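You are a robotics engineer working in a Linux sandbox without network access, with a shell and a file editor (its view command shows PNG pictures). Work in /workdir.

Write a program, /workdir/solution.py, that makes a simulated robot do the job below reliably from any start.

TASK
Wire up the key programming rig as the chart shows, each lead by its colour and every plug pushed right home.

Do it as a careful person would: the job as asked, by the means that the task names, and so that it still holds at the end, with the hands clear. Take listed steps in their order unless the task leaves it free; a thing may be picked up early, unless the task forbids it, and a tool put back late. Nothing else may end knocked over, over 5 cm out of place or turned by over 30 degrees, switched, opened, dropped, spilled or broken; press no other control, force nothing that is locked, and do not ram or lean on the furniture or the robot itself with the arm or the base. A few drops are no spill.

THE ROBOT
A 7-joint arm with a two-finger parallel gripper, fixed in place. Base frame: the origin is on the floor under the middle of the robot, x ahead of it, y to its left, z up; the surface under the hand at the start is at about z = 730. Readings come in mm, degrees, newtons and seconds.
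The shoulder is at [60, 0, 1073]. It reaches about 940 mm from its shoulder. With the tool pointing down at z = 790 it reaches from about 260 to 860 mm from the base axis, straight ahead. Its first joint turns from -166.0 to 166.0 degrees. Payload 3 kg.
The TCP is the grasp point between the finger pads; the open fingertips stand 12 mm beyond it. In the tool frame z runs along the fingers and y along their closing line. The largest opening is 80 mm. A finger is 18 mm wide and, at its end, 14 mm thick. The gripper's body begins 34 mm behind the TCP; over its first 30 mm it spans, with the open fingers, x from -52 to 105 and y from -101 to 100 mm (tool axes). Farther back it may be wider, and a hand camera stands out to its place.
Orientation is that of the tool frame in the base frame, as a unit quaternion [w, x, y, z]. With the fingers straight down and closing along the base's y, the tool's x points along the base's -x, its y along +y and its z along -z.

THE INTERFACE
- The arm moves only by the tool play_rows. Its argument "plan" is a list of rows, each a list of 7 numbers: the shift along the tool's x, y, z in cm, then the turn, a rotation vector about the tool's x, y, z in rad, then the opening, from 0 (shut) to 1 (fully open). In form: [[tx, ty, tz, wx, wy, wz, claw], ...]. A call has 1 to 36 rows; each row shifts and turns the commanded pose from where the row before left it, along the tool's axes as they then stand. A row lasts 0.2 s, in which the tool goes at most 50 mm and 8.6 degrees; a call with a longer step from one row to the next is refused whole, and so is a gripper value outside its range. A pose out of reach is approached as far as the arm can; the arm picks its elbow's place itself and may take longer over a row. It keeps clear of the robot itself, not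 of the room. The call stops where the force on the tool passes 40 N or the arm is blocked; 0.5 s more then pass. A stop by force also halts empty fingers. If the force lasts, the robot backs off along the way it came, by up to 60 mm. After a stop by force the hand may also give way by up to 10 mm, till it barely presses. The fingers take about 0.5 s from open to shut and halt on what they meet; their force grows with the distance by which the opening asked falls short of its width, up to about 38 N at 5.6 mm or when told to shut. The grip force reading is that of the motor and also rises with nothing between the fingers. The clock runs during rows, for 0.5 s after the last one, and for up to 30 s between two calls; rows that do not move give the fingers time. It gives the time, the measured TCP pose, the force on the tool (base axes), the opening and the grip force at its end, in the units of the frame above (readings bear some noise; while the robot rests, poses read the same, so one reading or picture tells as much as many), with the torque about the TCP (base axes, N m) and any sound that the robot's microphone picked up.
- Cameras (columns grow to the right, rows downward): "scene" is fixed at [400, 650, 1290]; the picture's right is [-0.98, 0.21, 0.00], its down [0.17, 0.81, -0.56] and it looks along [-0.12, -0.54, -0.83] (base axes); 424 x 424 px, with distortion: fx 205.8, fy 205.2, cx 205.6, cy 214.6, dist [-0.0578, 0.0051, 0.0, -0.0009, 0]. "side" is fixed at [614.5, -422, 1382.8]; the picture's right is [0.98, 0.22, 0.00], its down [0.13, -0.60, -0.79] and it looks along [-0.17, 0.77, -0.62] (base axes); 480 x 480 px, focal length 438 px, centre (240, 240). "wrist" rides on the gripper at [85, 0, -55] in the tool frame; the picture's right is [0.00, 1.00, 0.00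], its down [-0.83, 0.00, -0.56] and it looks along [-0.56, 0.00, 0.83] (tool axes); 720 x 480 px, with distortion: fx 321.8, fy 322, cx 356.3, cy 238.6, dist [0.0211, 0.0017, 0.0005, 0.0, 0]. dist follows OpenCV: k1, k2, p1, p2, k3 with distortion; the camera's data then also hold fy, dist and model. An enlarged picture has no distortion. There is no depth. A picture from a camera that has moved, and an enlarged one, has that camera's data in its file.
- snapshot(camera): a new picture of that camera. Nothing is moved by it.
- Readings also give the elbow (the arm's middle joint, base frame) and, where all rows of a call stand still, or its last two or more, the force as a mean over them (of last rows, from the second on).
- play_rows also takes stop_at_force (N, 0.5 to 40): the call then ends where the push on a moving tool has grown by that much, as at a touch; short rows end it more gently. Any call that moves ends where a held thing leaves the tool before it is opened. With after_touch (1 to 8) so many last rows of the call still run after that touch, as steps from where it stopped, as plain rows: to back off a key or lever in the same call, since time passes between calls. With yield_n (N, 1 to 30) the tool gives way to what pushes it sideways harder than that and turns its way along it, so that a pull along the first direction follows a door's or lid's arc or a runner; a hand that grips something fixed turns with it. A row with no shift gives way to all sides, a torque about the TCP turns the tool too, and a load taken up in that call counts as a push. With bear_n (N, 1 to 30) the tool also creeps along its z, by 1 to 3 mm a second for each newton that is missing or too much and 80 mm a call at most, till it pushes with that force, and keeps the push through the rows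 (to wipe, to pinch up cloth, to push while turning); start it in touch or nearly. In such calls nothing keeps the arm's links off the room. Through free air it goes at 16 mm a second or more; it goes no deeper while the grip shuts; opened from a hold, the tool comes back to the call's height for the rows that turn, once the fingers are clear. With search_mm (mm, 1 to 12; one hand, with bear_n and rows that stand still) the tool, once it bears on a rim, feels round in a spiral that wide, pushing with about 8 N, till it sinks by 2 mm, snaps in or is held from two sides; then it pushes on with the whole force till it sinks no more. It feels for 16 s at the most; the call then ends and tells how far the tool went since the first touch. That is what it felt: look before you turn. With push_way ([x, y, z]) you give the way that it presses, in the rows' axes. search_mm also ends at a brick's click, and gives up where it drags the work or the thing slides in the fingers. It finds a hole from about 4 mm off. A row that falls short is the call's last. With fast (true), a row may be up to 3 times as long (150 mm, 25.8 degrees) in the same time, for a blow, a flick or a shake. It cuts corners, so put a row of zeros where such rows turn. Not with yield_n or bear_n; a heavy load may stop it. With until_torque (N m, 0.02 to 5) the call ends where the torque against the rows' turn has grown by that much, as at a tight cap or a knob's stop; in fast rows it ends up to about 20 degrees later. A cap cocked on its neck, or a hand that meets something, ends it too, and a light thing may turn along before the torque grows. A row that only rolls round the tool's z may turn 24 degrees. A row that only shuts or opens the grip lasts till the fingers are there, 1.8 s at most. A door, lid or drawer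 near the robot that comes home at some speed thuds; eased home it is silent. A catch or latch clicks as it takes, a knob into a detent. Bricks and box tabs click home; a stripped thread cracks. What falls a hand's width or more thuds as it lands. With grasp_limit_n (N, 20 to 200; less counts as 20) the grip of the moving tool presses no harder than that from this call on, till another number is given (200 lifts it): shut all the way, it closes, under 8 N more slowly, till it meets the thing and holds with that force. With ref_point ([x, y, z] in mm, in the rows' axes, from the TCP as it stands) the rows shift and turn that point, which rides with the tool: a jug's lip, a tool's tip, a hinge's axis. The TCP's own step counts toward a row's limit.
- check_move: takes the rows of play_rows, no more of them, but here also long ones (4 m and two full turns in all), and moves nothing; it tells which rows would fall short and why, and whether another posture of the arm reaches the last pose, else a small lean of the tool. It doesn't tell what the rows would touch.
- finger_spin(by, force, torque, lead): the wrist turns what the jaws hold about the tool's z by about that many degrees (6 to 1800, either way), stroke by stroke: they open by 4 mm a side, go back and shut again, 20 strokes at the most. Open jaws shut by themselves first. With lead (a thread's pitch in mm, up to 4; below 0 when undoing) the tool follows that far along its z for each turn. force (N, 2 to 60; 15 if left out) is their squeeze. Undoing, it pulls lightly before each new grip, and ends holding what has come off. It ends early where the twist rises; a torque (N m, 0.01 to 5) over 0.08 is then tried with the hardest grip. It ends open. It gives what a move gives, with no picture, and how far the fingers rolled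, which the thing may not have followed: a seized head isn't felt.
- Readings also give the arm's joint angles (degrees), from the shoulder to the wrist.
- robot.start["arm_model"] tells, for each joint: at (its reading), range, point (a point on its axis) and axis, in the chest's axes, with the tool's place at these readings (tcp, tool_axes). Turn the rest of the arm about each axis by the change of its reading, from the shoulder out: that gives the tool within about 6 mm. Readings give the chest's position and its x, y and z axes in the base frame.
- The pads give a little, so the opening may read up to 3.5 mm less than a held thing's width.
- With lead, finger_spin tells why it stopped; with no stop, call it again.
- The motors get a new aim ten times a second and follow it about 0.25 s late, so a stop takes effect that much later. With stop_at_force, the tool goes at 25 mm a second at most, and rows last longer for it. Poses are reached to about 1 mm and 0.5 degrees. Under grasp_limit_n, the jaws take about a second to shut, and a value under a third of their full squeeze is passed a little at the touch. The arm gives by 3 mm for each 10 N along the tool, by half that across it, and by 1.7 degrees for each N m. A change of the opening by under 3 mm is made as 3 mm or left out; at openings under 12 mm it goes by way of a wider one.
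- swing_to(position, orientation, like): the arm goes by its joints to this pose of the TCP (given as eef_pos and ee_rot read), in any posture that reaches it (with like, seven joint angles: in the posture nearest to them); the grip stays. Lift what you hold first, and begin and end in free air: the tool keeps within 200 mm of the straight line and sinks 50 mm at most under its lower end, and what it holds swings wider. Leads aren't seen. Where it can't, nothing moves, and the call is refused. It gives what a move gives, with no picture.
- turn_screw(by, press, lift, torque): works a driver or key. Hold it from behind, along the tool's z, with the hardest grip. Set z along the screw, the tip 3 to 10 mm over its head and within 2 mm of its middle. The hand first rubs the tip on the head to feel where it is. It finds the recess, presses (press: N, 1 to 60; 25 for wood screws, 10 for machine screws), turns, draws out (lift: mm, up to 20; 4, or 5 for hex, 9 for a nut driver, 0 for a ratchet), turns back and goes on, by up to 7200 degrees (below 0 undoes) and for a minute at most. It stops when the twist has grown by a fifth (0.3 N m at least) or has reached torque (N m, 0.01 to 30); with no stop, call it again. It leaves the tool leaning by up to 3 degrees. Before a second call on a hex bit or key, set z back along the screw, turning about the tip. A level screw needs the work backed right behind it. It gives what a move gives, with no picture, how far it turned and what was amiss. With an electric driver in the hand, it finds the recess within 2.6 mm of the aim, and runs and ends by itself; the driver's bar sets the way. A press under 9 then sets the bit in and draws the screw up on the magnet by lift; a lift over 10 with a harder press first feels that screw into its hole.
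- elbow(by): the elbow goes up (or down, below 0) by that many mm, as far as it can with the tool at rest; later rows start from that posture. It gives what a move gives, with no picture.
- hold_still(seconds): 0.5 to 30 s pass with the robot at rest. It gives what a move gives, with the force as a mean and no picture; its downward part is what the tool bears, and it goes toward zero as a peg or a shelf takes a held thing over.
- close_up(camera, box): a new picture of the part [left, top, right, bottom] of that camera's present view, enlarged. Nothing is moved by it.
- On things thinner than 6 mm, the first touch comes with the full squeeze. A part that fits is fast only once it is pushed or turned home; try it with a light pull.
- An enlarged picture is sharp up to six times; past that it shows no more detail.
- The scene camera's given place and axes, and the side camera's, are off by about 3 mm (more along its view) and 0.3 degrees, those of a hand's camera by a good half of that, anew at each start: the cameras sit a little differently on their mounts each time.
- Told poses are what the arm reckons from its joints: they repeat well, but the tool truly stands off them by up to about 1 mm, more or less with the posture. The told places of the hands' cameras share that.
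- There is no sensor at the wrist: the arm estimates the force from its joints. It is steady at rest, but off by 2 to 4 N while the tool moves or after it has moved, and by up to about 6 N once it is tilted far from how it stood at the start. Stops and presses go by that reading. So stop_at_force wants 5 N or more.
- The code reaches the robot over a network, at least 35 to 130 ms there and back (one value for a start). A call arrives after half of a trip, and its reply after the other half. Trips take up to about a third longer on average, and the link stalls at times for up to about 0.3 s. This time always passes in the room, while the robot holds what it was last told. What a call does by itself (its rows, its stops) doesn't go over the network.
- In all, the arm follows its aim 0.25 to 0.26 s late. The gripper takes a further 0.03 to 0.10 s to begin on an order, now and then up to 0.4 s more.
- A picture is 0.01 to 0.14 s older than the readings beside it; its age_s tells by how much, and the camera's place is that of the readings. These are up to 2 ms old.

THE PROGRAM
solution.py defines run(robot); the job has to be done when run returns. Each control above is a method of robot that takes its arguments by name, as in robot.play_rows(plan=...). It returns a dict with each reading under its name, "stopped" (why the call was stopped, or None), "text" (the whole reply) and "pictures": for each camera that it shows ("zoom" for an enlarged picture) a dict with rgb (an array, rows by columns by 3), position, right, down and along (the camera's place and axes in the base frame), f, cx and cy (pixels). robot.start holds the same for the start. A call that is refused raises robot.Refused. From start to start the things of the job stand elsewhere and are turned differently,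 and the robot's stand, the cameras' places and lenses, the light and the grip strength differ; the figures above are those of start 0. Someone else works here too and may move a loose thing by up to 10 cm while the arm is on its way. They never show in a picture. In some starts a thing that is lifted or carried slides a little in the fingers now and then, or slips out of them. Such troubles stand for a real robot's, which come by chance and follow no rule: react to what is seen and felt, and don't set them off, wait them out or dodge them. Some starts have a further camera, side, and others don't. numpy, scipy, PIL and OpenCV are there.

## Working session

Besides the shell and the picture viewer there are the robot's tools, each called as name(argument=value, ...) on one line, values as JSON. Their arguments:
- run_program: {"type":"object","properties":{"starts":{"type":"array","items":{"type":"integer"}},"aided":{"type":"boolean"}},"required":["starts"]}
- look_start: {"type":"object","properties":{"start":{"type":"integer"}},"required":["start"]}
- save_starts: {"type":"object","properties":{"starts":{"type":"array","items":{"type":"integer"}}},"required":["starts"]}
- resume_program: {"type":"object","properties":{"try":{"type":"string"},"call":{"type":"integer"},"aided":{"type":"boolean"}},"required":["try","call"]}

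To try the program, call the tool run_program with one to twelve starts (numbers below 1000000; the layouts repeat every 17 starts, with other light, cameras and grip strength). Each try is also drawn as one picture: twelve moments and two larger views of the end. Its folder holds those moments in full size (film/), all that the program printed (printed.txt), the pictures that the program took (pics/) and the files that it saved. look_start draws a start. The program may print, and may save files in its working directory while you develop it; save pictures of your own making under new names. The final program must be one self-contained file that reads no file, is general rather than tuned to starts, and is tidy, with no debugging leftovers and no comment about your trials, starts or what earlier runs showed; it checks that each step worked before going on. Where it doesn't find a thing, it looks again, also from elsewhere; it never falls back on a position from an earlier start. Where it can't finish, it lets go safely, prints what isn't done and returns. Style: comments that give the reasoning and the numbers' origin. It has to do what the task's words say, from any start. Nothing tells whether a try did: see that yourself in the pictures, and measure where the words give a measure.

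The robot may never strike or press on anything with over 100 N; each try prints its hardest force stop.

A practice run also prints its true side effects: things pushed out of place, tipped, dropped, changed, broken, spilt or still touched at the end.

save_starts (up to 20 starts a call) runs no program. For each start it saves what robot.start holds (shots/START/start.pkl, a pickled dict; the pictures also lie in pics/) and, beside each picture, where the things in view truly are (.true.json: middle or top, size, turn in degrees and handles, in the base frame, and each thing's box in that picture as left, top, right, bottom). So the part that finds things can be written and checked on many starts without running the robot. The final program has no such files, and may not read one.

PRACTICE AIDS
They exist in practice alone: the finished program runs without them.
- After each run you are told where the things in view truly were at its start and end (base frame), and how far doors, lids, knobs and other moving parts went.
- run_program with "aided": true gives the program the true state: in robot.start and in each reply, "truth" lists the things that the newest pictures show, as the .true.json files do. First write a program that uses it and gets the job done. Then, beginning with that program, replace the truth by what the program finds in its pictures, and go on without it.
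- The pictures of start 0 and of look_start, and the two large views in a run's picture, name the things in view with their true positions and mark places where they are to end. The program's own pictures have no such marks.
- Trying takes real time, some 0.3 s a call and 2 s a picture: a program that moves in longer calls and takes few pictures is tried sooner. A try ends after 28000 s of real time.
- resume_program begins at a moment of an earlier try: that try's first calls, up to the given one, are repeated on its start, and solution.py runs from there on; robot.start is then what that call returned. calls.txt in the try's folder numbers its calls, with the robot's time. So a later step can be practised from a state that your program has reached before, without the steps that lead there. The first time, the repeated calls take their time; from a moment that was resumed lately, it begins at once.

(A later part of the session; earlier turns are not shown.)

View /workdir/v/a.png

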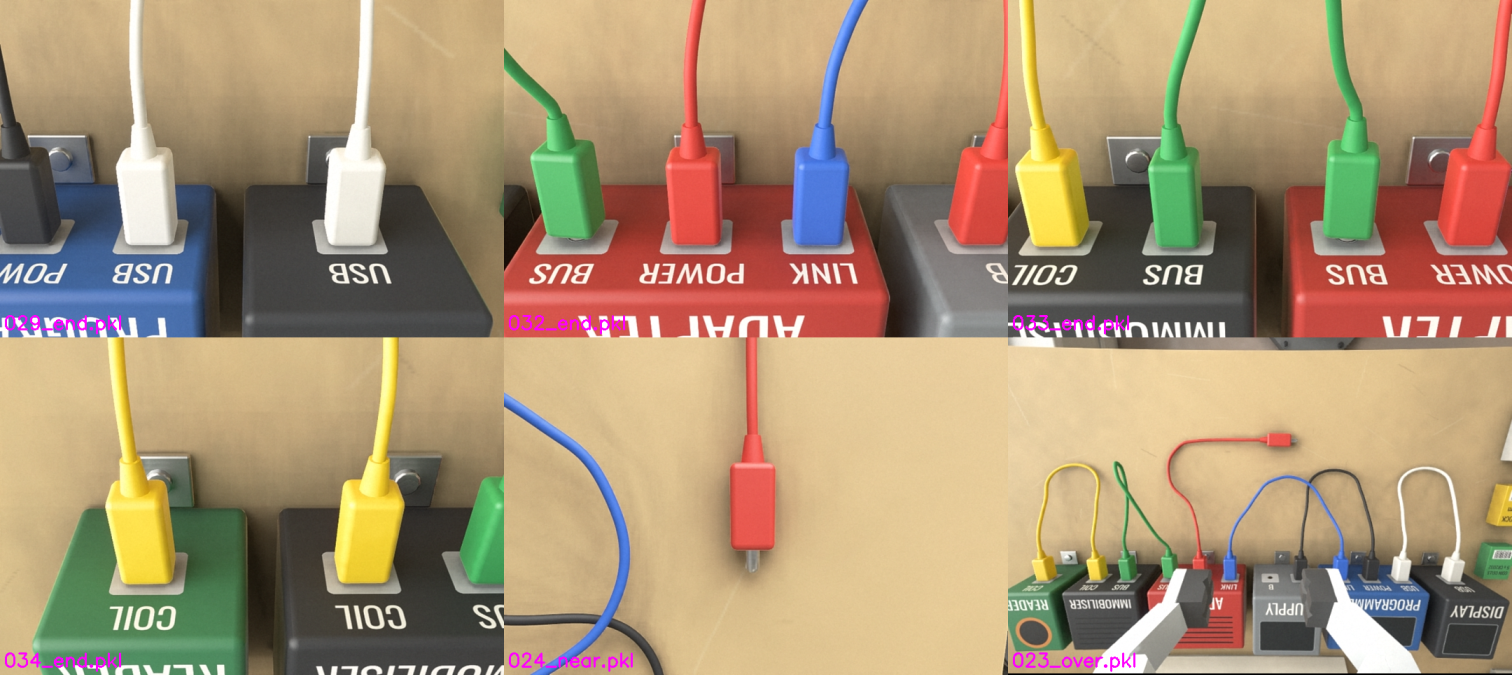

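```bash
cd /workdir && cat mk.sh && wc -l src/*.py dev.py && cat src/a_base.py
```

```text
#!/bin/bash
# dev build; with "final", the DEV lines are left out
cd /workdir
if [ "$1" = final ]; then cat src/*.py | grep -v '# DEV' > solution.py; else cat src/*.py dev.py $1 > solution.py; fi
python3 -m py_compile solution.py
  280 src/a_base.py
  128 src/b_rig.py
   43 src/bb_chart.py
  252 src/c_plug.py
  104 src/d_plan.py
  641 src/e_job.py
   27 dev.py
 1475 total
from collections import Counter
from itertools import product

import cv2
import numpy as np
from scipy import ndimage
from scipy.optimize import least_squares
from scipy.spatial import ConvexHull
from scipy.spatial.transform import Rotation

UP = np.array([0.0, 0.0, 1.0])
SHOULDER = np.array([60.0, 0.0, 1073.0])
# The table's rough height; the fit of the rig gives the exact one.
TABLE = 730


class Trouble(Exception):
    """A step did not work; the message says which."""


def spin(axis, degrees):
    return Rotation.from_euler(axis, degrees, degrees=True).as_matrix()


def heading(degrees):
    return spin("z", degrees)[:, 0]


def wrap(degrees):
    return (degrees + 180.0) % 360.0 - 180.0


def tool_axes(yaw, pitch, lean=0.0):
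    """Fingers down, the camera behind them looking along `yaw`; `pitch` swings the tips ahead, `lean` to the left."""
    return spin("z", yaw) @ spin("x", lean) @ spin("y", -pitch) @ np.diag([-1.0, 1.0, -1.0])


class View:
    """A picture with its camera. `o` is the camera's place, the rows of `M` are its axes."""

    def __init__(self, pic):
        self.rgb = pic["rgb"]
        self.o = np.array(pic["position"], float)
        left, _, right = np.linalg.svd(np.array([pic["right"], pic["down"], pic["along"]], float))
        self.M = left @ right
        self.K = np.array([[pic["f"], 0, pic["cx"]], [0, pic.get("fy", pic["f"]), pic["cy"]], [0, 0, 1.0]])
        self.dist = np.array(pic.get("dist", np.zeros(5)), float)

    def pixel(self, points):
        """Where points show; those far outside the view get a pixel outside the picture."""
        c = (np.asarray(points, float) - self.o) @ self.M.T
        ahead = c[..., 2] > 0.4 * np.linalg.norm(c, axis=-1)
        depth = np.where(ahead, c[..., 2], 1e9)
        x, y = c[..., 0] / depth, c[..., 1] / depth
        r2 = x * x + y * y
        k1, k2, p1, p2, k3 = self.dist
        gain = 1 + r2 * (k1 + r2 * (k2 + r2 * k3))
        col = (x * gain + 2 * p1 * x * y + p2 * (r2 + 2 * x * x)) * self.K[0, 0] + self.K[0, 2]
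        row = (y * gain + 2 * p2 * x * y + p1 * (r2 + 2 * y * y)) * self.K[1, 1] + self.K[1, 2]
        return np.where(ahead[..., None], np.stack([col, row], -1), -999.0)

    def rays(self, pixels):
        flat = cv2.undistortPoints(np.asarray(pixels, float).reshape(-1, 1, 2), self.K, self.dist).reshape(-1, 2)
        way = np.c_[flat, np.ones(len(flat))] @ self.M
        return way / np.linalg.norm(way, axis=1, keepdims=True)

    def shows(self, pixels, margin=0):
        rows, cols = self.rgb.shape[:2]
        return np.all((pixels >= margin) & (pixels <= np.array([cols, rows]) - 1 - margin), axis=-1)


def sample(image, pixels):
    """Values of an image at an (a, b, 2) array of pixels; zero outside it."""
    pixels = np.asarray(pixels, np.float32)
    return cv2.remap(image, pixels[..., 0], pixels[..., 1], cv2.INTER_LINEAR)


def edge_lines(view, ends, inside):
    """Middle, half length vector and outward normal, in pixels, of straight edges (n, 2, 3)."""
    pixels = view.pixel(ends)
    middle, half = pixels.mean(1), (pixels[:, 1] - pixels[:, 0]) / 2
    normal = half[:, ::-1] * [1, -1] / (np.linalg.norm(half, axis=1, keepdims=True) + 1e-9)
    normal *= np.sign(np.sum((middle - view.pixel(inside)) * normal, 1, keepdims=True))
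    return middle, half, normal


def edge_profiles(image, middle, half, normal, reach):
    """The picture across each edge, inside first, as the mean along it: (n, 2 reach + 1, channels)."""
    along = np.linspace(-1, 1, 12)[None, :, None, None]
    across = np.arange(-reach, reach + 1)[None, None, :, None]
    pixels = middle[:, None, None] + along * half[:, None, None] + across * normal[:, None, None]
    values = sample(image, pixels.reshape(-1, 2 * reach + 1, 2))
    return values.reshape(len(middle), 12, 2 * reach + 1, -1).mean(1)


def peak(response):
    """Place of each row's maximum from the row's middle, to a fraction of a pixel, and its height."""
    rows = np.arange(len(response))
    top = np.clip(response.argmax(1), 1, response.shape[1] - 2)
    before, at, after = (response[rows, top + k] for k in (-1, 0, 1))
    shift = np.clip((after - before) / 2 / np.maximum(2 * at - before - after, 1e-6), -1, 1)
    return top + shift - (response.shape[1] - 1) / 2, at


def light_to_dark(profiles):
    return -ndimage.gaussian_filter1d(profiles.min(2), 1.2, axis=1, order=1, mode="nearest")


def fit_outline(views, outline, place, axes, reaches, spread, contrast=light_to_dark):
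    """Moves a thing until its edges lie on those in the pictures: its place, axes and the edges' misses.

    outline(eye) gives the edges (n, 2, 3) that show from `eye` and a point inside each, in the
    thing's own frame. `spread` is how far it may be from the given pose (three times mm, three
    times degrees). The search narrows through `reaches` (mm). A miss is 1 mm at most.
    """
    def posed(x, points):
        return place + (x[:3] + Rotation.from_rotvec(x[3:], degrees=True).apply(points.reshape(-1, 3))
                        ).reshape(points.shape) @ axes.T

    x = np.zeros(6)
    for reach in reaches:
        seen = []
        for view in views:
            eye = Rotation.from_rotvec(x[3:], degrees=True).inv().apply((view.o - place) @ axes - x[:3])
            ends, inside = outline(eye) if callable(outline) else outline[view]
            middle, half, normal = edge_lines(view, posed(x, ends), posed(x, inside))
            scale = view.K[0, 0] / ((posed(x, ends).mean((0, 1)) - view.o) @ view.M[2])
            profiles = edge_profiles(view.rgb.astype(np.float32), middle, half, normal, int(reach * scale) + 3)
            offset, height = peak(contrast(profiles))
            # An edge of under 1.5 grey levels a pixel is grain.
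            seen.append((view, ends, inside, middle + offset[:, None] * normal, scale,
                         (height > 1.5) & view.shows(middle, 4)))
        clear = np.concatenate([entry[-1] for entry in seen])

        def misses(x):
            result = []
            for view, ends, inside, found, scale, _ in seen:
                middle, _, normal = edge_lines(view, posed(x, ends), posed(x, inside))
                result.append(np.sum((found - middle) * normal, 1) / scale)
            return np.concatenate(result)

        def cost(x):
            miss = misses(x)[clear] / (reach / 6)
            return np.r_[np.sign(miss) * np.sqrt(np.log1p(miss ** 2)), x / spread]

        x = least_squares(cost, x, x_scale=np.minimum(spread, 1)).x
    turned = axes @ Rotation.from_rotvec(x[3:], degrees=True).as_matrix()
    return place + axes @ x[:3], turned, np.where(clear, np.minimum(np.abs(misses(x)), 1), 1)


def after_row(place, axes, row):
    return place + axes @ row[:3] * 10, axes @ Rotation.from_rotvec(row[3:6]).as_matrix()


def bearing(place):
    return np.degrees(np.arctan2(place[1] - SHOULDER[1], place[0] - SHOULDER[0]))


class Arm:
    """Moves given as (place, yaw, pitch) in the base frame, and the hand camera."""

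    def __init__(self, robot):
        self.robot = robot
        self.state = robot.start
        self.claw = min(1.0, self.state["opening"] / 80)
        self.aim, self.aim_axes = self.place, self.axes
        self.mount_error = np.zeros(3)
        self.heard = ""
        self.lens = View(robot.start["pictures"]["wrist"])

    @property
    def place(self):
        return np.array(self.state["eef_pos"], float)

    @property
    def axes(self):
        w, x, y, z = self.state["ee_rot"]
        return Rotation.from_quat([x, y, z, w]).as_matrix()

    @property
    def force(self):
        return np.array(self.state["force"], float)

    @property
    def pose(self):
        """The commanded pose."""
        yaw = np.degrees(np.arctan2(-self.aim_axes[0, 1], self.aim_axes[1, 1]))
        return self.aim, yaw, np.degrees(np.arctan2(-self.aim_axes[2, 0], -self.aim_axes[2, 2]))

    def rows(self, poses, step, lean):
        """Rows from the commanded pose through `poses`, at most `step` mm and 8 degrees each.

        The hand turns the way that never points it back at the shoulder, where the last joint ends.
        The robot rounds what it is sent, so each row is rounded here and the next makes up for it.
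        """
        marks = [np.r_[place, bearing(place) + wrap(yaw - bearing(place)), pitch]
                 for place, yaw, pitch in (self.pose, *poses)]
        place, axes, rows = self.aim, self.aim_axes, []
        for start, goal in zip(marks, marks[1:]):
            way = goal - start
            count = int(np.ceil(max(np.linalg.norm(way[:3]) / step, np.linalg.norm(way[3:]) / 7.5, 1)))
            for mark in np.linspace(start, goal, count + 1)[1:]:
                turn = Rotation.from_matrix(axes.T @ tool_axes(*mark[3:], lean)).as_rotvec()
                turn *= min(1, 0.145 / (np.linalg.norm(turn) + 1e-9))
                rows.append(np.r_[np.round((mark[:3] - place) @ axes / 10, 2), np.round(turn, 3), self.claw].tolist())
                place, axes = after_row(place, axes, rows[-1])
        return rows

    def play(self, rows, **options):
        """Runs rows and keeps track of the commanded pose. True if all of them were reached."""
        self.heard = ""
        for first in range(0, len(rows), 36):
            part = rows[first:first + 36]
            self.state = self.robot.play_rows(plan=part, **options)
            self.heard += " ".join(line for line in self.state["text"].splitlines() if line.startswith("heard"))
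            if self.state["stopped"] or "out of reach" in self.state["text"]:
                self.aim, self.aim_axes = self.place, self.axes
                return False
            for row in part:
                self.aim, self.aim_axes = after_row(self.aim, self.aim_axes, row)
        return True

    def move(self, *poses, step=45, lean=0, **options):
        return self.play(self.rows(poses, step, lean), **options)

    def rise(self, by, **options):
        place, yaw, pitch = self.pose
        return self.move((place + by * UP, yaw, pitch), **options)

    def fly(self, *poses, **options):
        """A move through free air. After a stop the commanded pose is only roughly known; here the readings correct it."""
        reached = self.move(*poses, **options)
        if np.linalg.norm(self.place - self.aim) > 2:
            log("  resync", self.place - self.aim)  # DEV
            self.aim = self.place
            reached = reached and self.move(poses[-1], **options)
        return reached

    def straighten(self):
        """Brings the elbow back over the line to the hand, since it drifts aside from move to move."""
        place, yaw, pitch = self.pose
        x, y, z, w = Rotation.from_matrix(tool_axes(yaw, pitch)).as_quat()
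        way = bearing(place)
        try:
            self.state = self.robot.swing_to(position=np.round(place, 1).tolist(), orientation=[w, x, y, z],
                                             like=[way, 10, 0, 120, 0, 70, wrap(way - yaw)])
            self.aim, self.aim_axes = np.round(place, 1), tool_axes(yaw, pitch)
            if self.state["stopped"]:
                self.aim, self.aim_axes = self.place, self.axes
            rep(self, "swing")  # DEV
        except self.robot.Refused:
            log("swing refused")  # DEV
            self.state = self.robot.elbow(by=200)

    def grip(self, opening, **options):
        self.claw = opening / 80
        self.play([[0, 0, 0, 0, 0, 0, self.claw]], **options)

    def look(self, at=None, zoom=1):
        """A hand-camera view, enlarged `zoom` times about the point `at`."""
        if zoom == 1:
            view = View(self.robot.snapshot(camera="wrist")["pictures"]["wrist"])
        else:
            size = np.array(self.lens.rgb.shape[1::-1])
            half = size / zoom / 2
            middle = np.clip(self.camera().pixel(at), half, size - half)
            box = [int(round(x)) for x in (*(middle - half), *(middle + half))]
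            view = View(self.robot.close_up(camera="wrist", box=box)["pictures"]["zoom"])
        view.o = view.o + self.axes @ self.mount_error
        return view

    def camera(self):
        """The hand camera as it stands now, without taking a picture."""
        self.lens.o = self.place + self.axes @ (CAMERA_PLACE + self.mount_error)
        self.lens.M = CAMERA_AXES @ self.axes.T
        return self.lens


CAMERA_PLACE = np.array([85.0, 0.0, -55.0])
CAMERA_AXES = np.array([[0, 1, 0], [-0.8264, 0, -0.5631], [-0.5631, 0, 0.8264]])
```

```bash
cd /workdir && cat src/e_job.py | head -420
```

```text
# What stands in the hand's way, as (u from, u to, d to, h to) in the rig's frame: its cases and their bolts.
FIXTURES = [(-35, 595, 0, 83)] + [(u - 12, u + 12, 24, 9) for u in (0, 112, 231, 351, 473, 565)]
# Boxes of parts stand on the table from 15 mm to the left of this place on.
BOXES = -50
# The fingertips pass 15 mm over the cases, and over any cord, with the TCP at this height.
TRAVEL = 110
# A lead is 350 mm from plug to plug: its far plug stays put within this distance, and hangs free from this height.
SLACK, HANG = 270, 390
# A wired lead hangs out over the table this far from the rig.
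WIRED_OUT = 170
# These leads have flat tips, which go in only with the plug lying flat.
FLAT = ("white", "blue")
# A lead is given up after this many steps with it went wrong.
PATIENCE = 12


class Held:
    """A plug that the hand holds: its middle in the tool frame, and the tool's pitch that holds it level."""

    def __init__(self, colour, offset, pitch, opening):
        self.colour, self.offset, self.pitch, self.opening = colour, offset, pitch, opening
        # The pads give by 1 mm: a plug reads 16.2 mm, 14.2 mm on its side and 21 mm from edge to edge.
        self.on_side = opening < 15.2
        self.fits = opening < 17.8 and not (self.on_side and colour in FLAT)

    def pose(self, middle, yaw):
        return middle - tool_axes(yaw, self.pitch) @ self.offset, yaw, self.pitch


class Job:
    def __init__(self, robot):
        self.robot, self.arm = robot, Arm(robot)
        self.rig = self.wiring = self.last_place = self.scene = self.held = None
        self.seated, self.faults = set(), []
        # Plugs at which a grasp failed, and how often each lead has given trouble.
        self.snags, self.troubles = [], dict.fromkeys(TIPS, 0)

    # Looking

    def travel(self, pose):
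        """Goes to a pose with an empty hand, by a way that is high enough for cases and cords."""
        floor = self.rig.origin[2] + TRAVEL
        raised = [(np.r_[place[:2], floor], yaw, pitch) for place, yaw, pitch in (self.arm.pose, pose) if place[2] < floor - 1]
        if not self.arm.fly(*raised, pose) and self.arm.state["stopped"]:
            rep(self.arm, "caught")  # DEV
            raise Trouble("the empty hand was stopped on its way")

    def pitch_for(self, place, yaw, least=10):
        """The least pitch with which the arm reaches `place`, or 26 degrees, at which the camera meets the table.

        The wrist is 207 mm up the tool and 88 mm nearer the shoulder, and reaches 700 mm.
        """
        for pitch in range(least, 27):
            wrist = place - 207 * tool_axes(yaw, pitch)[:, 2] - 88 * heading(bearing(place))
            if np.linalg.norm(wrist - SHOULDER) < 690:
                break
        return pitch

    def find_rig(self):
        """Finds the rig roughly from afar, then exactly from three views of its sockets."""
        arm = self.arm
        views = [View(pic) for pic in self.robot.start["pictures"].values()]
        # If the first pictures mislead, the hand camera looks round the robot from 300 mm over the table.
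        for way in (None, 0, 45, 90, -45, -90):
            if way is not None:
                arm.fly((np.r_[SHOULDER[:2], TABLE + 300] + 450 * heading(way), way, 0))
                views.append(arm.look())
            rig = guess_rig(views)[0]
            arm.fly((rig.point(282, 170, 300), rig.yaw, 0))
            views.append(arm.look())
            rig, score = guess_rig(views[-1:])
            log("guess", rig.origin, rig.yaw, score)  # DEV
            if score < 0.2:
                continue
            arm.grip(80)
            fronts, calibrated = [], False
            for u in (100, 282, 465):
                arm.fly((rig.point(u, 120, 170), rig.yaw, 5))
                calibrated = calibrated or calibrate(arm)
                fronts.append(arm.look())
            self.rig = rig = fit_rig(fronts, rig)
            if rig:
                # The table goes on for 270 mm beyond the last socket, but the arm's reach may end sooner.
                self.last_place = max(u for u in range(400, 720, 5)
                                      if u == 400 or self.pitch_for(rig.point(u, ASIDE_OUT, 18), rig.yaw) <= 22)
                log("rig", rig.origin, rig.yaw, calibrated, arm.mount_error, "last", self.last_place)  # DEV
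                return
            arm.rise(130)
        raise Trouble("the rig was not found")

    def find_wiring(self):
        """Reads the chart, which leans behind the rig with lines 7.5 mm wide."""
        for (pitch, zoom), u in product(((35, 1.5), (40, 1.2)), (282, 200, 364)):
            chart = self.rig.point(u, -200, 80)
            # At this pitch the chart shows clear of the fingers.
            self.travel((self.rig.point(u, 90, 260), self.rig.yaw, pitch))
            view = self.arm.look(chart, zoom)
            dump("chart", view, self.arm, rig=vars(self.rig))  # DEV
            self.wiring = read_chart(view, self.rig, 7.5 * view.K[0, 0] / np.linalg.norm(chart - view.o))
            if self.wiring:
                return
        raise Trouble("the chart could not be read")

    def look_down(self, point, yaw, height, zoom=1, aside=0):
        """The table as seen from straight over `point`, or from `aside` of there, with the TCP at `height`.

        At a pitch of -20 degrees the camera is 61 mm behind the TCP and the fingers are out of the way.
        """
        place = np.r_[point[:2], self.rig.origin[2] + height] + 61 * heading(yaw) + aside * heading(yaw + 90)
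        pitch = self.pitch_for(place, yaw, -20)
        self.travel((place - 61 * (pitch + 20) / 30 * heading(yaw), yaw, pitch))
        ground = Ground(self.arm.look(point, zoom), self.rig)
        dump("near" if zoom > 1 else "over", ground.view, self.arm, rig=vars(self.rig))  # DEV
        return ground

    def survey(self, places=(60, 300, 540)):
        self.arm.claw = 0.5
        places = sorted(places, reverse=bool(self.rig.local(self.arm.aim)[0] > 300))
        self.scene = Scene([self.look_down(self.rig.point(u, 180, 0), self.rig.yaw, 250) for u in places])
        self.arm.straighten()

    def open_sockets(self, colour):
        return [socket for socket in self.wiring[colour] if socket not in self.seated]

    def loose_plugs(self, colour):
        """The plugs of a lead that lie on the table. A seated one shows as if it lay right at the rig."""
        plugs = [plug for plug in self.scene.plugs[colour] if self.rig.local(plug.middle)[1] > 25 or all(
            abs(self.rig.local(plug.middle)[0] - SOCKETS[k]) > 45 for k in self.seated & set(self.wiring[colour]))]
        return plugs[:len(self.open_sockets(colour))]

    def wired_near(self, u, margin):
        """The leads that are wired and hang out over the table within `margin` of a place along the rig."""
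        return [colour for colour, (left, right) in self.wiring.items()
                if not self.open_sockets(colour) and SOCKETS[left] - margin < u < SOCKETS[right] + margin]

    # Picking

    def obstacles(self, ground, point, plug=None):
        """For each cell near `point`, the room up to the next solid thing and whether a wired cord hangs over it."""
        wired = np.zeros(ground.seen.shape, bool)
        for colour in self.wired_near(self.rig.local(point)[0], 80):
            # Glare and blurred edges give lines of a false colour, but thinner ones than a cord.
            wired |= ndimage.binary_opening(ground.maps[colour] > 0.5, np.ones((3, 3))) & (Ground.U > BOXES)
        return ground.room(plug), wired

    def headroom(self, place, yaw, pitch, opening):
        """The least gap between the hand and the rig with its seated plugs."""
        body = [[x, y, -34] for x in (-32, -16, 0, 16, 32) for y in range(-102, 103, 12)]
        camera = [[x, y, -34] for x in (60, 75, 89) for y in (-20, 0, 20)]
        tips = [[x, s * (opening / 2 + y), 12] for x in (-9, 9) for y in (0, 7, 14) for s in (-1, 1)]
        u, d, h = self.rig.local(place + np.array(body + camera + tips) @ tool_axes(yaw, pitch).T).T
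        boxes = FIXTURES + [(SOCKETS[k] - 9, SOCKETS[k] + 9, 46, 50) for k in self.seated]
        return min(np.max([left - u, u - right, d - out, h - top], 0).min() for left, right, out, top in boxes)

    def judge(self, ground, obstacles, point, yaw, pitch, opening, lowest):
        """What speaks against setting the fingers down about `point`: (cost, pose, opening).

        The fingertips go to `lowest` over the table; for a plug, 2 mm higher where a cord lies under them.
        """
        room, wired = obstacles
        feet = np.array([[x, s * (opening / 2 + y), 0] for x in range(-9, 10, 2) for y in range(0, 17, 2) for s in (-1, 1)])
        under = ground.cell(point + feet @ spin("z", yaw).T)
        cords, lean = ground.busy[under].mean(), np.radians(pitch)
        height = lowest + 2 * (cords > 0.03 and lowest > 2) + 12 * np.cos(lean) + 9 * np.sin(lean)
        pose = np.r_[point[:2], self.rig.origin[2] + height] - 8 * np.sin(lean) * heading(yaw), yaw, pitch
        cost = 20 * cords + 5 * max(0, 2.5 - room[under].min()) + 5 * max(0, 4 - self.headroom(*pose, opening))
        # A wired cord that gets between the fingers hooks on a pad. It hangs 40 mm high, so it shows 5 mm too far out.
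        between = np.array(list(product(range(-16, 17, 2), np.arange(-1, 1.01, 0.05) * (opening / 2 + 19), [0])))
        cost += 400 * wired[ground.cell(point + between @ spin("z", yaw).T)].mean()
        # The last joint turns the hand up to 160 degrees from the way the arm points.
        return cost + 3 * max(0, abs(wrap(yaw - bearing(point))) - 145), pose, opening

    def best_grasp(self, ground, plug, pitch):
        """The best grasp of a plug. The pads turn and centre it, so the hand need not be quite in line."""
        obstacles, options = self.obstacles(ground, plug.middle, plug), []
        for twist, slide, (play, aside) in product((0, -10, 10, -20, 20, -30, 30), (0, -3, 3, -6),
                                                   ((10, 0), (6, 0), (7, -2), (7, 2))):
            opening = 2 * BODY[1] / np.cos(np.radians(twist)) + 18 * np.tan(np.radians(abs(twist))) + play
            point = plug.middle + spin("z", plug.yaw) @ [slide - 2.5, aside, 0]
            cost, *grasp = self.judge(ground, obstacles, point, plug.yaw + twist, pitch, opening, 3.5)
            options.append((cost + abs(twist) / 10 + abs(slide) / 3 + (play < 10) + abs(aside) / 2, *grasp))
        return min(options, key=lambda option: option[0])

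    def take(self, pose, opening):
        """Sets the open fingers down gently and shuts them. False if they are stopped on the way."""
        arm = self.arm
        place, yaw, pitch = pose
        arm.claw = round(opening / 80, 2)
        clear = self.headroom(place + 45 * UP, yaw, pitch, opening) > 8
        if not arm.fly(*[(place + h * UP, yaw, pitch) for h in (95, 90, 45)[:2 + clear]], step=30):
            rep(arm, "short")  # DEV
            return False
        if not arm.move(pose, step=5, stop_at_force=10):
            rep(arm, "blocked")  # DEV
            if np.linalg.norm(arm.place - place) > 3:
                return False
            arm.rise(0.7)
        rep(arm, "down")  # DEV
        arm.grip(0)
        return True

    def pick(self, plug, pitch):
        """Takes a plug from the table by its sides, after a close look at how it lies now."""
        arm, colour = self.arm, plug.colour
        arm.claw = 0.5
        yaw = bearing(plug.middle) + np.clip(wrap(plug.yaw - bearing(plug.middle)), -130, 130)
        # Glare can hide a plug from one side; from 70 mm away the view differs by 20 degrees.
        for aside in (0, 70, -70):
            ground = self.look_down(plug.middle, yaw, TRAVEL, 2, aside)
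            near = plug.near(ground.plugs(colour), 20)
            if near:
                break
        else:
            raise Trouble(f"the {colour} plug is no longer where it was")
        plug = near[0]
        cost, pose, opening = self.best_grasp(ground, plug, max(pitch, self.pitch_for(plug.middle + 10 * UP, plug.yaw)))
        log("pick", colour, self.rig.local(plug.middle), wrap(plug.yaw - self.rig.yaw), plug.score, "cost", cost, "twist", pose[1] - plug.yaw, "open", opening, "pitch", pose[2])  # DEV
        if cost > 14 or plug.near(self.snags, 6):
            self.tug(colour, plug)
            raise Trouble(f"the {colour} plug had to be pulled into the open")
        # With a cord caught beside it, a plug reads about 19 mm.
        if not (self.take(pose, opening) and 13 < arm.state["opening"] < 22.5) or 17.8 < arm.state["opening"] < 20.2:
            self.snags.append(plug)
            rep(arm, "snag")  # DEV
            raise Trouble(f"the fingers did not get hold of the {colour} plug")
        offset = (plug.middle - arm.place) @ arm.axes * [1, 0, 1]
        view = arm.look(arm.place + arm.axes @ offset, 4)
        dump("h0", view, arm, held=dict(offset=offset, pitch=pose[2], colour=colour), table=ground.table, rig=vars(self.rig))  # DEV
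        shares = colour_shares(view, ground.table, plug.middle, spin("z", pose[1]))
        # Glare and shade blur white and black, so only the hues count.
        hues = set(TIPS) - {"white", "black"}
        if (colour in hues and shares[colour] < 0.2) or any(shares[name] > 0.6 for name in hues - {colour}):
            raise Trouble(f"what the fingers found is not the {colour} plug")
        self.held = Held(colour, offset, pose[2], arm.state["opening"])
        self.draw_out(plug, TIPS[colour] + 8)

    def draw_out(self, plug, length):
        """Draws a plug that may lie under a wired cord backward along the table, or it would hook that cord."""
        u, d, _ = self.rig.local(plug.middle + (BODY[0] + TIPS[plug.colour]) * heading(plug.yaw))
        if d < WIRED_OUT and self.wired_near(u, 10):
            place, yaw, pitch = self.arm.pose
            log("  back out")  # DEV
            self.haul((place + 2 * UP - length * heading(plug.yaw), yaw, pitch), step=8, stop_at_force=12)

    def turn_over(self):
        """Makes the held plug, which was not lying flat, fall flat.

        Cords keep a bend, and a plug lies so that the bend behind it is level. So the plug is raised
        over the lead's other end until its cord bends sharply down (260 mm leave a little slack), and
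        is laid down with the fingers leaning toward that end, which keeps the bend. At 35 mm over
        the table a lean of 30 degrees leaves the hand's body clear.
        """
        arm, rig, held = self.arm, self.rig, self.held
        ends = [rig.point(SOCKETS[k], HOME, SOCKET_HEIGHT) for k in self.seated & set(self.wiring[held.colour])]
        other = max(ends or [plug.middle for plug in self.loose_plugs(held.colour)], key=lambda end: np.linalg.norm(end - arm.place))
        side = 1 if (arm.place - other) @ rig.along > 0 else -1
        spot = self.scene.free_spot(held.colour, rig.point(rig.local(other)[0] + 130 * side, 200, 0), self.last_place)
        yaw = np.degrees(np.arctan2(*(spot - other)[1::-1])) + 90 * side
        place, old_yaw, pitch = arm.pose
        self.haul((place + 55 * UP, old_yaw, pitch), held.pose(other - 45 * rig.into + 160 * UP, rig.yaw),
                  held.pose(other + 260 * UP, rig.yaw), step=8, stop_at_force=9)
        rep(arm, "top")  # DEV
        self.haul(((other + spot) / 2 + 160 * UP, yaw, pitch), (spot + (35 - BODY[2]) * UP, yaw, pitch), step=12, lean=30 * side)
        rep(arm, "leaning")  # DEV
        self.let_go(30 * side)
        arm.rise(100, step=20)
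        arm.straighten()

    def tug(self, colour, plug):
        """Pulls a lead by its cord, to bring a plug that is hemmed in, or not in sight (None), into the open."""
        arm, rig = self.arm, self.rig
        if plug is None:
            cord = self.scene.points[self.scene.lead(colour) & (Ground.D > 60)]
            if len(cord) < 50:
                raise Trouble(f"the {colour} lead is not in sight")
            target = cord[np.linalg.norm(cord - cord.mean(0), axis=1).argmin()]
        else:
            target = plug.middle - 32 * heading(plug.yaw)
        ground = self.look_down(target, rig.yaw, TRAVEL + 30, 1.5)
        obstacles, options = self.obstacles(ground, target), []
        for point, way in zip(*ground.cords(colour)):
            yaw = bearing(point) + wrap(2 * (way - bearing(point))) / 2
            cost, *grasp = self.judge(ground, obstacles, point, yaw, self.pitch_for(point + 10 * UP, yaw, 4), 18, 0.5)
            cost += np.linalg.norm((point - target)[:2]) / 12 + 6 * len(Plug(colour, point, yaw, 0).near(self.snags, 10))
            options.append((cost, point, *grasp))
        cost, point, pose, opening = min(options, key=lambda option: option[0], default=(np.inf, None, None, None))
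        if cost > 25:
            raise Trouble(f"there is no room for the fingers at the {colour} lead")
        log("tug", colour, rig.local(point), wrap(pose[1] - rig.yaw), "cost", cost, "from target", np.linalg.norm((point - target)[:2]))  # DEV
        if not (self.take(pose, opening) and 1.5 < arm.state["opening"] < 11):
            self.snags.append(Plug(colour, point, pose[1], 0))
            rep(arm, "snag")  # DEV
            raise Trouble(f"the fingers did not get hold of the {colour} cord")
        rep(arm, "cord")  # DEV
        # The cord is stiff enough for the plug to follow the hand, also as it turns toward the rig.
        start = point if plug is None else plug.middle
        self.held = Held(colour, (start - arm.place) @ arm.axes, pose[2], arm.state["opening"])
        turn = 0
        if plug is not None:
            self.draw_out(plug, TIPS[colour] + 30)
            turn = np.clip(wrap(rig.yaw - plug.yaw), -55, 55)
        self.lay_down(self.scene.free_spot(colour, start, self.last_place), pose[1] + turn)

    # Carrying

    def holds(self):
        return abs(self.arm.state["opening"] - self.held.opening) < 2.5 and self.arm.state["opening"] > 1

    def haul(self, *poses, step=30, **options):
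        reached = self.arm.fly(*poses, step=step, **options)
        if not self.holds():
            rep(self.arm, "slip")  # DEV
            raise Trouble(f"the {self.held.colour} lead slipped out of the fingers")
        if not reached:
            rep(self.arm, "haul")  # DEV
            raise Trouble(f"the way with the {self.held.colour} lead is blocked")

    def carry(self, goal, other=None, landing=None):
        """Brings the held plug's middle to 85 mm over the table at `goal`, pointing at the rig.

        With a `landing` the whole lead is lifted, and its other plug, which lies at `other`, is
        let down at that place along the rig. It hangs 65 mm behind the hand.
        """
        rig = self.rig
        place, yaw, pitch = self.arm.pose
        u, d, _ = rig.local(place)
        goal_u, goal_d, _ = rig.local(goal)
        end = self.held.pose(rig.point(goal_u, goal_d, 85), rig.yaw)
        # A lead that is caught on another must not be torn: the move ends at a pull of 12 N.
        if landing is None:
            self.haul((place + 25 * UP, yaw, pitch), (rig.point(u, max(d, 70), 95), yaw, pitch), end, stop_at_force=12)
            return

        def aloft(u, d, h):
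            return rig.point(u, d, h), rig.yaw, self.pitch_for(rig.point(u, d, h), rig.yaw)

        other_u, other_d, _ = rig.local(other)
        self.haul((place + 25 * UP, yaw, pitch), aloft((u + other_u) / 2, max(d, 110), 200),
                  aloft(np.clip(other_u, 0, self.last_place - 40), np.clip(other_d, 110, 160), HANG), stop_at_force=12)
        # The other plug comes to lie 80 mm farther out than the hand: beyond the wired cords, where there are any.
        out = WIRED_OUT - 45 if self.wired_near(landing, 60) else 70
        self.haul(aloft(landing, out, HANG), step=25)
        self.robot.hold_still(seconds=2)
        self.haul(aloft(landing, out, 320), aloft((landing + goal_u) / 2, out + 80, 200), end, step=15)

    def let_go(self, lean=0):
        """Opens just enough to pass a neighbouring plug, and lifts the hand off."""
        self.held = None
        self.arm.grip(max(18, self.arm.state["opening"] + 10))
        self.arm.rise(max(0, TRAVEL - self.rig.local(self.arm.aim)[2]), step=20, lean=lean)

    def lay_down(self, spot, yaw):
        """Lays the held plug on the table at `spot`, with the hand turned to `yaw`."""
        place, old_yaw, pitch = self.arm.pose
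        goal = self.held.pose(spot + 1.5 * UP, yaw)
        if np.linalg.norm((goal[0] - place)[:2]) > 5:
            # On the way the hand's body, 34 mm up the fingers, passes over the cases and the wired cords.
            height = self.rig.origin[2] + 65
            self.haul((np.r_[place[:2], max(place[2], height)], old_yaw, pitch), (np.r_[goal[0][:2], height], *goal[1:]),
                      step=15, stop_at_force=12)
        self.arm.move((goal[0] + 15 * UP, *goal[1:]), step=15)
        self.arm.move(goal, step=4, stop_at_force=8)
        self.let_go()

    def get_clear(self):
        """Ends a step that went wrong: lays down what is still held, where there is room, and frees the hand."""
        arm, rig = self.arm, self.rig
        try:
            if self.held and self.holds():
                self.lay_down(self.scene.free_spot(self.held.colour, arm.place, self.last_place), rig.yaw)
        except (Trouble, self.robot.Refused) as trouble:
            print(trouble)
        self.let_go()
        # A wired cord that has hooked on a pad is taut before the hand is 250 mm up. It comes off when
        # it is slack and the finger moves away from it, which is tried in several ways.
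        u, d, _ = rig.local(arm.aim)
        yaw = arm.pose[1]
        for opening, aside in ((60, 0), (80, 20), (80, -20), (0, 30), (0, -30), (80, 0)):
            arm.grip(opening)
            low, high = (rig.point(u, max(d, 60), h) + aside * heading(yaw + 90) for h in (TRAVEL, 250))
            pitch = self.pitch_for(low, yaw)
            free = arm.move((high, yaw, pitch), stop_at_force=10) or not arm.state["stopped"]
            rep(arm, f"free {free}")  # DEV
            if free:
                return
            arm.move((low, yaw, pitch), step=15)

    # Plugging in

    def measure_hold(self, stations):
        """Looks how the plug sits in the fingers, since it may have slid, with its middle at each station."""
        arm, held, views = self.arm, self.held, []
        for station in stations:
            self.haul(held.pose(station, self.rig.yaw), step=15)
            view = arm.look(arm.place + arm.axes @ held.offset, 4)
            dump("hand", view, arm, held=dict(vars(held)), rig=vars(self.rig))  # DEV
            view.o, view.M = CAMERA_PLACE + arm.mount_error, views[0].M if views else view.M @ arm.axes
            views.append(view)
        body = BODY[[0, 2, 1]] if held.on_side else BODY
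        offset, axes, share = fit_held(views, held.offset, tool_axes(0, held.pitch).T, body)
        pitch = np.degrees(np.arctan2(axes[2, 0], -axes[0, 0]))
        log("held", held.offset, held.pitch, "->", offset, pitch, "share", share)  # DEV
        if share < 0.4:
            raise Trouble(f"the {held.colour} plug does not sit properly in the fingers")
        held.offset, held.pitch = offset, pitch

    def press(self, pose, depth, length):
        """Pushes the held plug along `pose(ahead)` until it bears firmly. True if it snapped home on the way."""
        arm = self.arm
        rest, ahead, snapped = arm.force, depth() + 9, False
        for _ in range(25):
            moved = arm.move(pose(ahead), step=2)
            snapped = snapped or "snap" in arm.heard
            force = (rest - arm.force) @ self.rig.into
            log("  push", ahead, "depth", depth(), "F", force, "side", self.rig.local(arm.force - rest + self.rig.origin)[[0, 2]], arm.heard, arm.state["stopped"])  # DEV
            # Plugs take up to 25 N. One that bears 15 N before it has gone in by 4 mm has missed the hole.
            if not (moved and self.holds()) or force > (22 if snapped else 32) or (force > 15 and depth() < 4) or depth() > length + 12:
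                break
```

```bash
cd /workdir && cat src/e_job.py | tail -n +421
```

```text
            # The arm is a spring of up to 3.6 N a millimetre, so this step can't take the force much over 30 N.
            ahead += np.clip((30 - force) / 3.6, 1.5, 7)
        arm.move(pose(depth() + 0.5), step=4)
        return snapped

    def push(self, hole, aside):
        """One try at the socket, aimed `aside` (along, up) from its middle. True if the plug snapped home."""
        arm, rig, held = self.arm, self.rig, self.held
        length = TIPS[held.colour]
        target = hole + aside[0] * rig.along + aside[1] * UP
        tip = held.offset + (length + BODY[0]) * tool_axes(0, held.pitch)[0]
        error = np.zeros(3)

        def pose(depth):
            return held.pose(target - error + (depth - length - BODY[0]) * rig.into, rig.yaw)

        def depth():
            return (arm.place + arm.axes @ tip - target) @ rig.into

        self.haul(pose(-14), step=12)
        # The joints' friction leaves the hand up to 1.5 mm off its aim; take that out on the way in.
        for gap in (-8, -3):
            arm.move(pose(gap), step=3)
            miss = arm.place + arm.axes @ tip - target
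            error += 0.7 * (miss - (miss @ rig.into) * rig.into)
        snapped = self.holds() and self.press(pose, depth, length)
        if not snapped:
            self.haul(pose(-14), step=4)
        return snapped

    def plug_in(self, socket):
        arm, rig = self.arm, self.rig
        for tries in (((0, 0),), ((0, 0), (0, 1.5), (0, -1.5), (1.5, 0), (-1.5, 0))):
            self.measure_hold([rig.point(SOCKETS[socket], 72, h) for h in (85, SOCKET_HEIGHT)])
            hole = rig.point(SOCKETS[socket], 0, SOCKET_HEIGHT)
            home = self.held.pose(hole - HOME * rig.into, rig.yaw)
            if self.headroom(*home, 17) < 2 or self.held.pitch > 32:
                raise Trouble(f"the {self.held.colour} plug sits too far askew in the fingers")
            view = arm.look(hole, 5)
            dump("socket", view, arm, socket=socket, rig=vars(rig))  # DEV
            seen = fit_socket(view, rig, socket)
            log("socket", socket, None if seen is None else rig.local(seen) - rig.local(hole))  # DEV
            hole = (hole if seen is None else seen) - 0.4 * UP
            if any(self.push(hole, aside) for aside in tries):
                self.seated.add(socket)
                self.let_go()
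                return
        raise Trouble(f"the {self.held.colour} plug does not go into socket {socket + 1}")

    # The leads

    def bring(self, plug, socket, place, other=None, landing=None):
        """Puts a plug into `socket`, or with none lays it down at `place` along the rig."""
        rig = self.rig
        goal = rig.point(place, ASIDE_OUT, BODY[2]) if socket is None else rig.point(place, 15, SOCKET_HEIGHT)
        self.pick(plug, self.pitch_for(goal + 10 * UP, rig.yaw))
        if not self.held.fits:
            self.turn_over()
            raise Trouble(f"the {plug.colour} plug had to be turned over")
        self.carry(goal if socket is None else goal - 57 * rig.into, other, landing)
        if socket is None:
            self.lay_down(goal, rig.yaw)
        else:
            self.plug_in(socket)

    def choose_ends(self, colour, plugs, goals):
        """Which of a lead's plugs goes first (0 is the left one), and where to let the other down.

        The cord drags the other plug until it is about 100 mm to the side of the first. If that
        way is long or leads through other leads, the lead is lifted instead; else the place is None.
        """
        along = [self.rig.local(plug.middle)[0] for plug in plugs]
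        things = [self.scene.span(name, self.loose_plugs(name)) for name in TIPS if name != colour and self.loose_plugs(name)]
        things += [(SOCKETS[k] - 8, SOCKETS[k] + 8) for k in self.seated] + [(-200, BOXES), (self.last_place + 30, 900)]
        first = int(np.mean(goals) > np.mean(along))
        start = along[1 - first]
        end = np.clip(start, goals[first] - 100, goals[first] + 100)
        short = np.linalg.norm(plugs[1 - first].middle - self.rig.point(goals[first], 72, BODY[2])) < SLACK
        if short and (abs(end - start) < 30 or not any(overlap(sorted((start, end)), span, 10) for span in things)):
            return first, None
        # A plug that is let down lies at least 62 mm from the first, with its tip turned away from it.
        # The cord swings out 65 mm to the other side, and would twist the plug if it met the boxes there.
        options = []
        for (first, side), offset in product(((0, 1), (1, -1)), (62, 75, 90, 105, 120)):
            landing = goals[first] + side * offset
            stretch = sorted((landing - side * 30, landing + side * (22 + 0.8 * TIPS[colour])))
            twists = 100 * (goals[first] - side * 65 < BOXES)
            options.append((sum(overlap(stretch, span, 8) for span in things) + twists + offset / 20, first, landing))
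        return min(options)[1:]

    def move_lead(self, colour, place):
        """Wires a loose lead, or sets it aside at `place`."""
        rig = self.rig
        plugs = sorted(self.loose_plugs(colour), key=lambda plug: rig.local(plug.middle)[0])
        # The cord bends counterclockwise from the left plug. If it doesn't, the plugs lie crossed and would make a loop.
        if self.scene.turning(plugs[0]) < -120 and self.scene.turning(plugs[1]) > 120:
            plugs.reverse()
        sockets = self.wiring[colour] if place is None else (None, None)
        goals = SOCKETS[list(sockets)] if place is None else np.array([place - ASIDE_HALF, place + ASIDE_HALF])
        first, landing = self.choose_ends(colour, plugs, goals)
        log("ends", colour, "first", first, "goal", goals[first], "landing", landing)  # DEV
        second = 1 - first
        self.bring(plugs[first], sockets[first], goals[first], plugs[second].middle, landing)
        self.survey([np.clip(goals[first] + (80 if second else -80), 60, 540)])
        laid = rig.point(goals[first], ASIDE_OUT, BODY[2])
        rest = [plug for plug in self.loose_plugs(colour) if place is None or np.linalg.norm(plug.middle - laid) > 15]
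        if rest:
            self.bring(max(rest, key=lambda plug: np.linalg.norm(plug.middle - laid)), sockets[second], goals[second])

    def next_step(self, colours):
        """What to do next, from a fresh look at the table: (colour, place to set it aside or None)."""
        self.survey()
        plugs = {colour: self.loose_plugs(colour) for colour in colours}
        # A lead that is half wired or has a plug missing comes first, unless it keeps giving trouble.
        odd = [colour for colour in colours if len(plugs[colour]) < 2]
        loose = {colour: self.scene.span(colour, plugs[colour]) for colour in colours if colour not in odd}
        if odd and (not loose or min(self.troubles[colour] for colour in odd) < 4):
            return min(odd, key=self.troubles.get), None
        zones = {colour: SOCKETS[list(pair)] for colour, pair in self.wiring.items()}
        cost, steps = plan(loose, zones, np.arange(10.0, self.last_place - ASIDE_HALF, 5))
        log("plan", loose, cost, steps)  # DEV
        return steps[0]

    def do_step(self, colour, place):
        plugs, sockets = self.loose_plugs(colour), self.open_sockets(colour)
        if len(plugs) < len(sockets):
            self.survey((0, 180, 400, 580))
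            if len(self.loose_plugs(colour)) < len(sockets):
                self.tug(colour, None)
                raise Trouble(f"a {colour} plug was not in sight")
        elif len(sockets) == 1:
            self.bring(plugs[0], sockets[0], SOCKETS[sockets[0]])
        else:
            self.move_lead(colour, place)

    def inspect(self):
        """Looks at every seated plug, since a cord may have pulled on it. Returns those that stand out."""
        rig, faults = self.rig, []
        self.arm.claw = 1.0
        for group in np.array_split(np.arange(len(SOCKETS)), 6):
            u = SOCKETS[group].mean()
            self.travel((rig.point(u, 30, 150), rig.yaw, self.pitch_for(rig.point(u, 30, 150), rig.yaw, -5)))
            view = self.arm.look(rig.point(u, 25, SOCKET_HEIGHT), 2.5)
            dump("end", view, self.arm, rig=vars(rig), group=group)  # DEV
            for colour, socket in product(self.wiring, group):
                if socket in self.seated & set(self.wiring[colour]):
                    out = fit_seated(view, rig, socket, colour)
                    if out is None or out > 1.8:
                        faults.append((colour, socket, out))
        return faults

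    def press_again(self, colour, socket, out):
        """Grips a plug that stands `out` in its socket (None: doubtful) and pushes it home."""
        arm, rig = self.arm, self.rig
        middle = rig.point(SOCKETS[socket], HOME + (out or 0), SOCKET_HEIGHT)
        pitch = self.pitch_for(middle + 10 * UP, rig.yaw)
        held = Held(colour, np.array([-3.0, 0, 9.5]), pitch, 16.2)
        self.travel(held.pose(middle + 95 * UP, rig.yaw))
        if not self.take(held.pose(middle, rig.yaw), 27):
            raise Trouble(f"the fingers did not get to the {colour} plug in socket {socket + 1}")
        if arm.state["opening"] < 13:
            self.seated.remove(socket)
            raise Trouble(f"the {colour} plug has come out of socket {socket + 1}")
        held.opening, self.held, start = arm.state["opening"], held, arm.place
        length = TIPS[colour]
        self.press(lambda depth: (start + (depth - length) * rig.into, rig.yaw, pitch),
                   lambda: length + (arm.place - start) @ rig.into, length)
        self.let_go()

    def work(self):
        """Does step after step, each from a fresh look, until all is wired or the rest keeps failing."""
        self.find_rig()
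        self.find_wiring()
        assert self.wiring == {'white': (0, 1), 'black': (2, 4), 'blue': (3, 6), 'red': (5, 7), 'green': (8, 9), 'yellow': (10, 11)}, self.wiring  # DEV
        for _ in range(60):
            assert sum(self.troubles.values()) < 14  # DEV
            colours = [colour for colour in self.wiring if self.open_sockets(colour) and self.troubles[colour] < PATIENCE]
            blamed = list(self.wiring)
            try:
                if colours:
                    colour, place = self.next_step(colours)
                    blamed = [colour]
                    save(self)  # DEV
                    self.do_step(colour, place)
                    continue
                self.faults = self.inspect()
                faults = [fault for fault in self.faults if self.troubles[fault[0]] < PATIENCE]
                if not faults:
                    return
                blamed = [faults[0][0]]
                self.troubles[blamed[0]] += PATIENCE / 4
                self.press_again(*faults[0])
            except (Trouble, self.robot.Refused) as trouble:
                print(trouble)
                log("TROUBLE", trouble)  # DEV
                for colour in blamed:
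                    self.troubles[colour] += 1
                self.get_clear()

    def finish(self):
        """Says what is not done, and takes the empty hand away from the rig."""
        for colour in self.wiring or ():
            for socket in self.open_sockets(colour):
                print(f"not done: socket {socket + 1} from the left lacks its {colour} plug")
        for colour, socket, _ in self.faults:
            print(f"not done: the {colour} plug in socket {socket + 1} from the left does not look right home")
        if self.held:
            self.get_clear()
        if self.rig:
            self.travel((self.rig.point(300, 150, 250), self.rig.yaw, 0))
        log("END", sorted(self.seated), self.troubles, self.faults)  # DEV


def run(robot):
    job = Job(robot)
    try:
        job.work()
    except (Trouble, robot.Refused) as trouble:
        print(f"not done: {trouble}")
    finally:
        job.finish()
```

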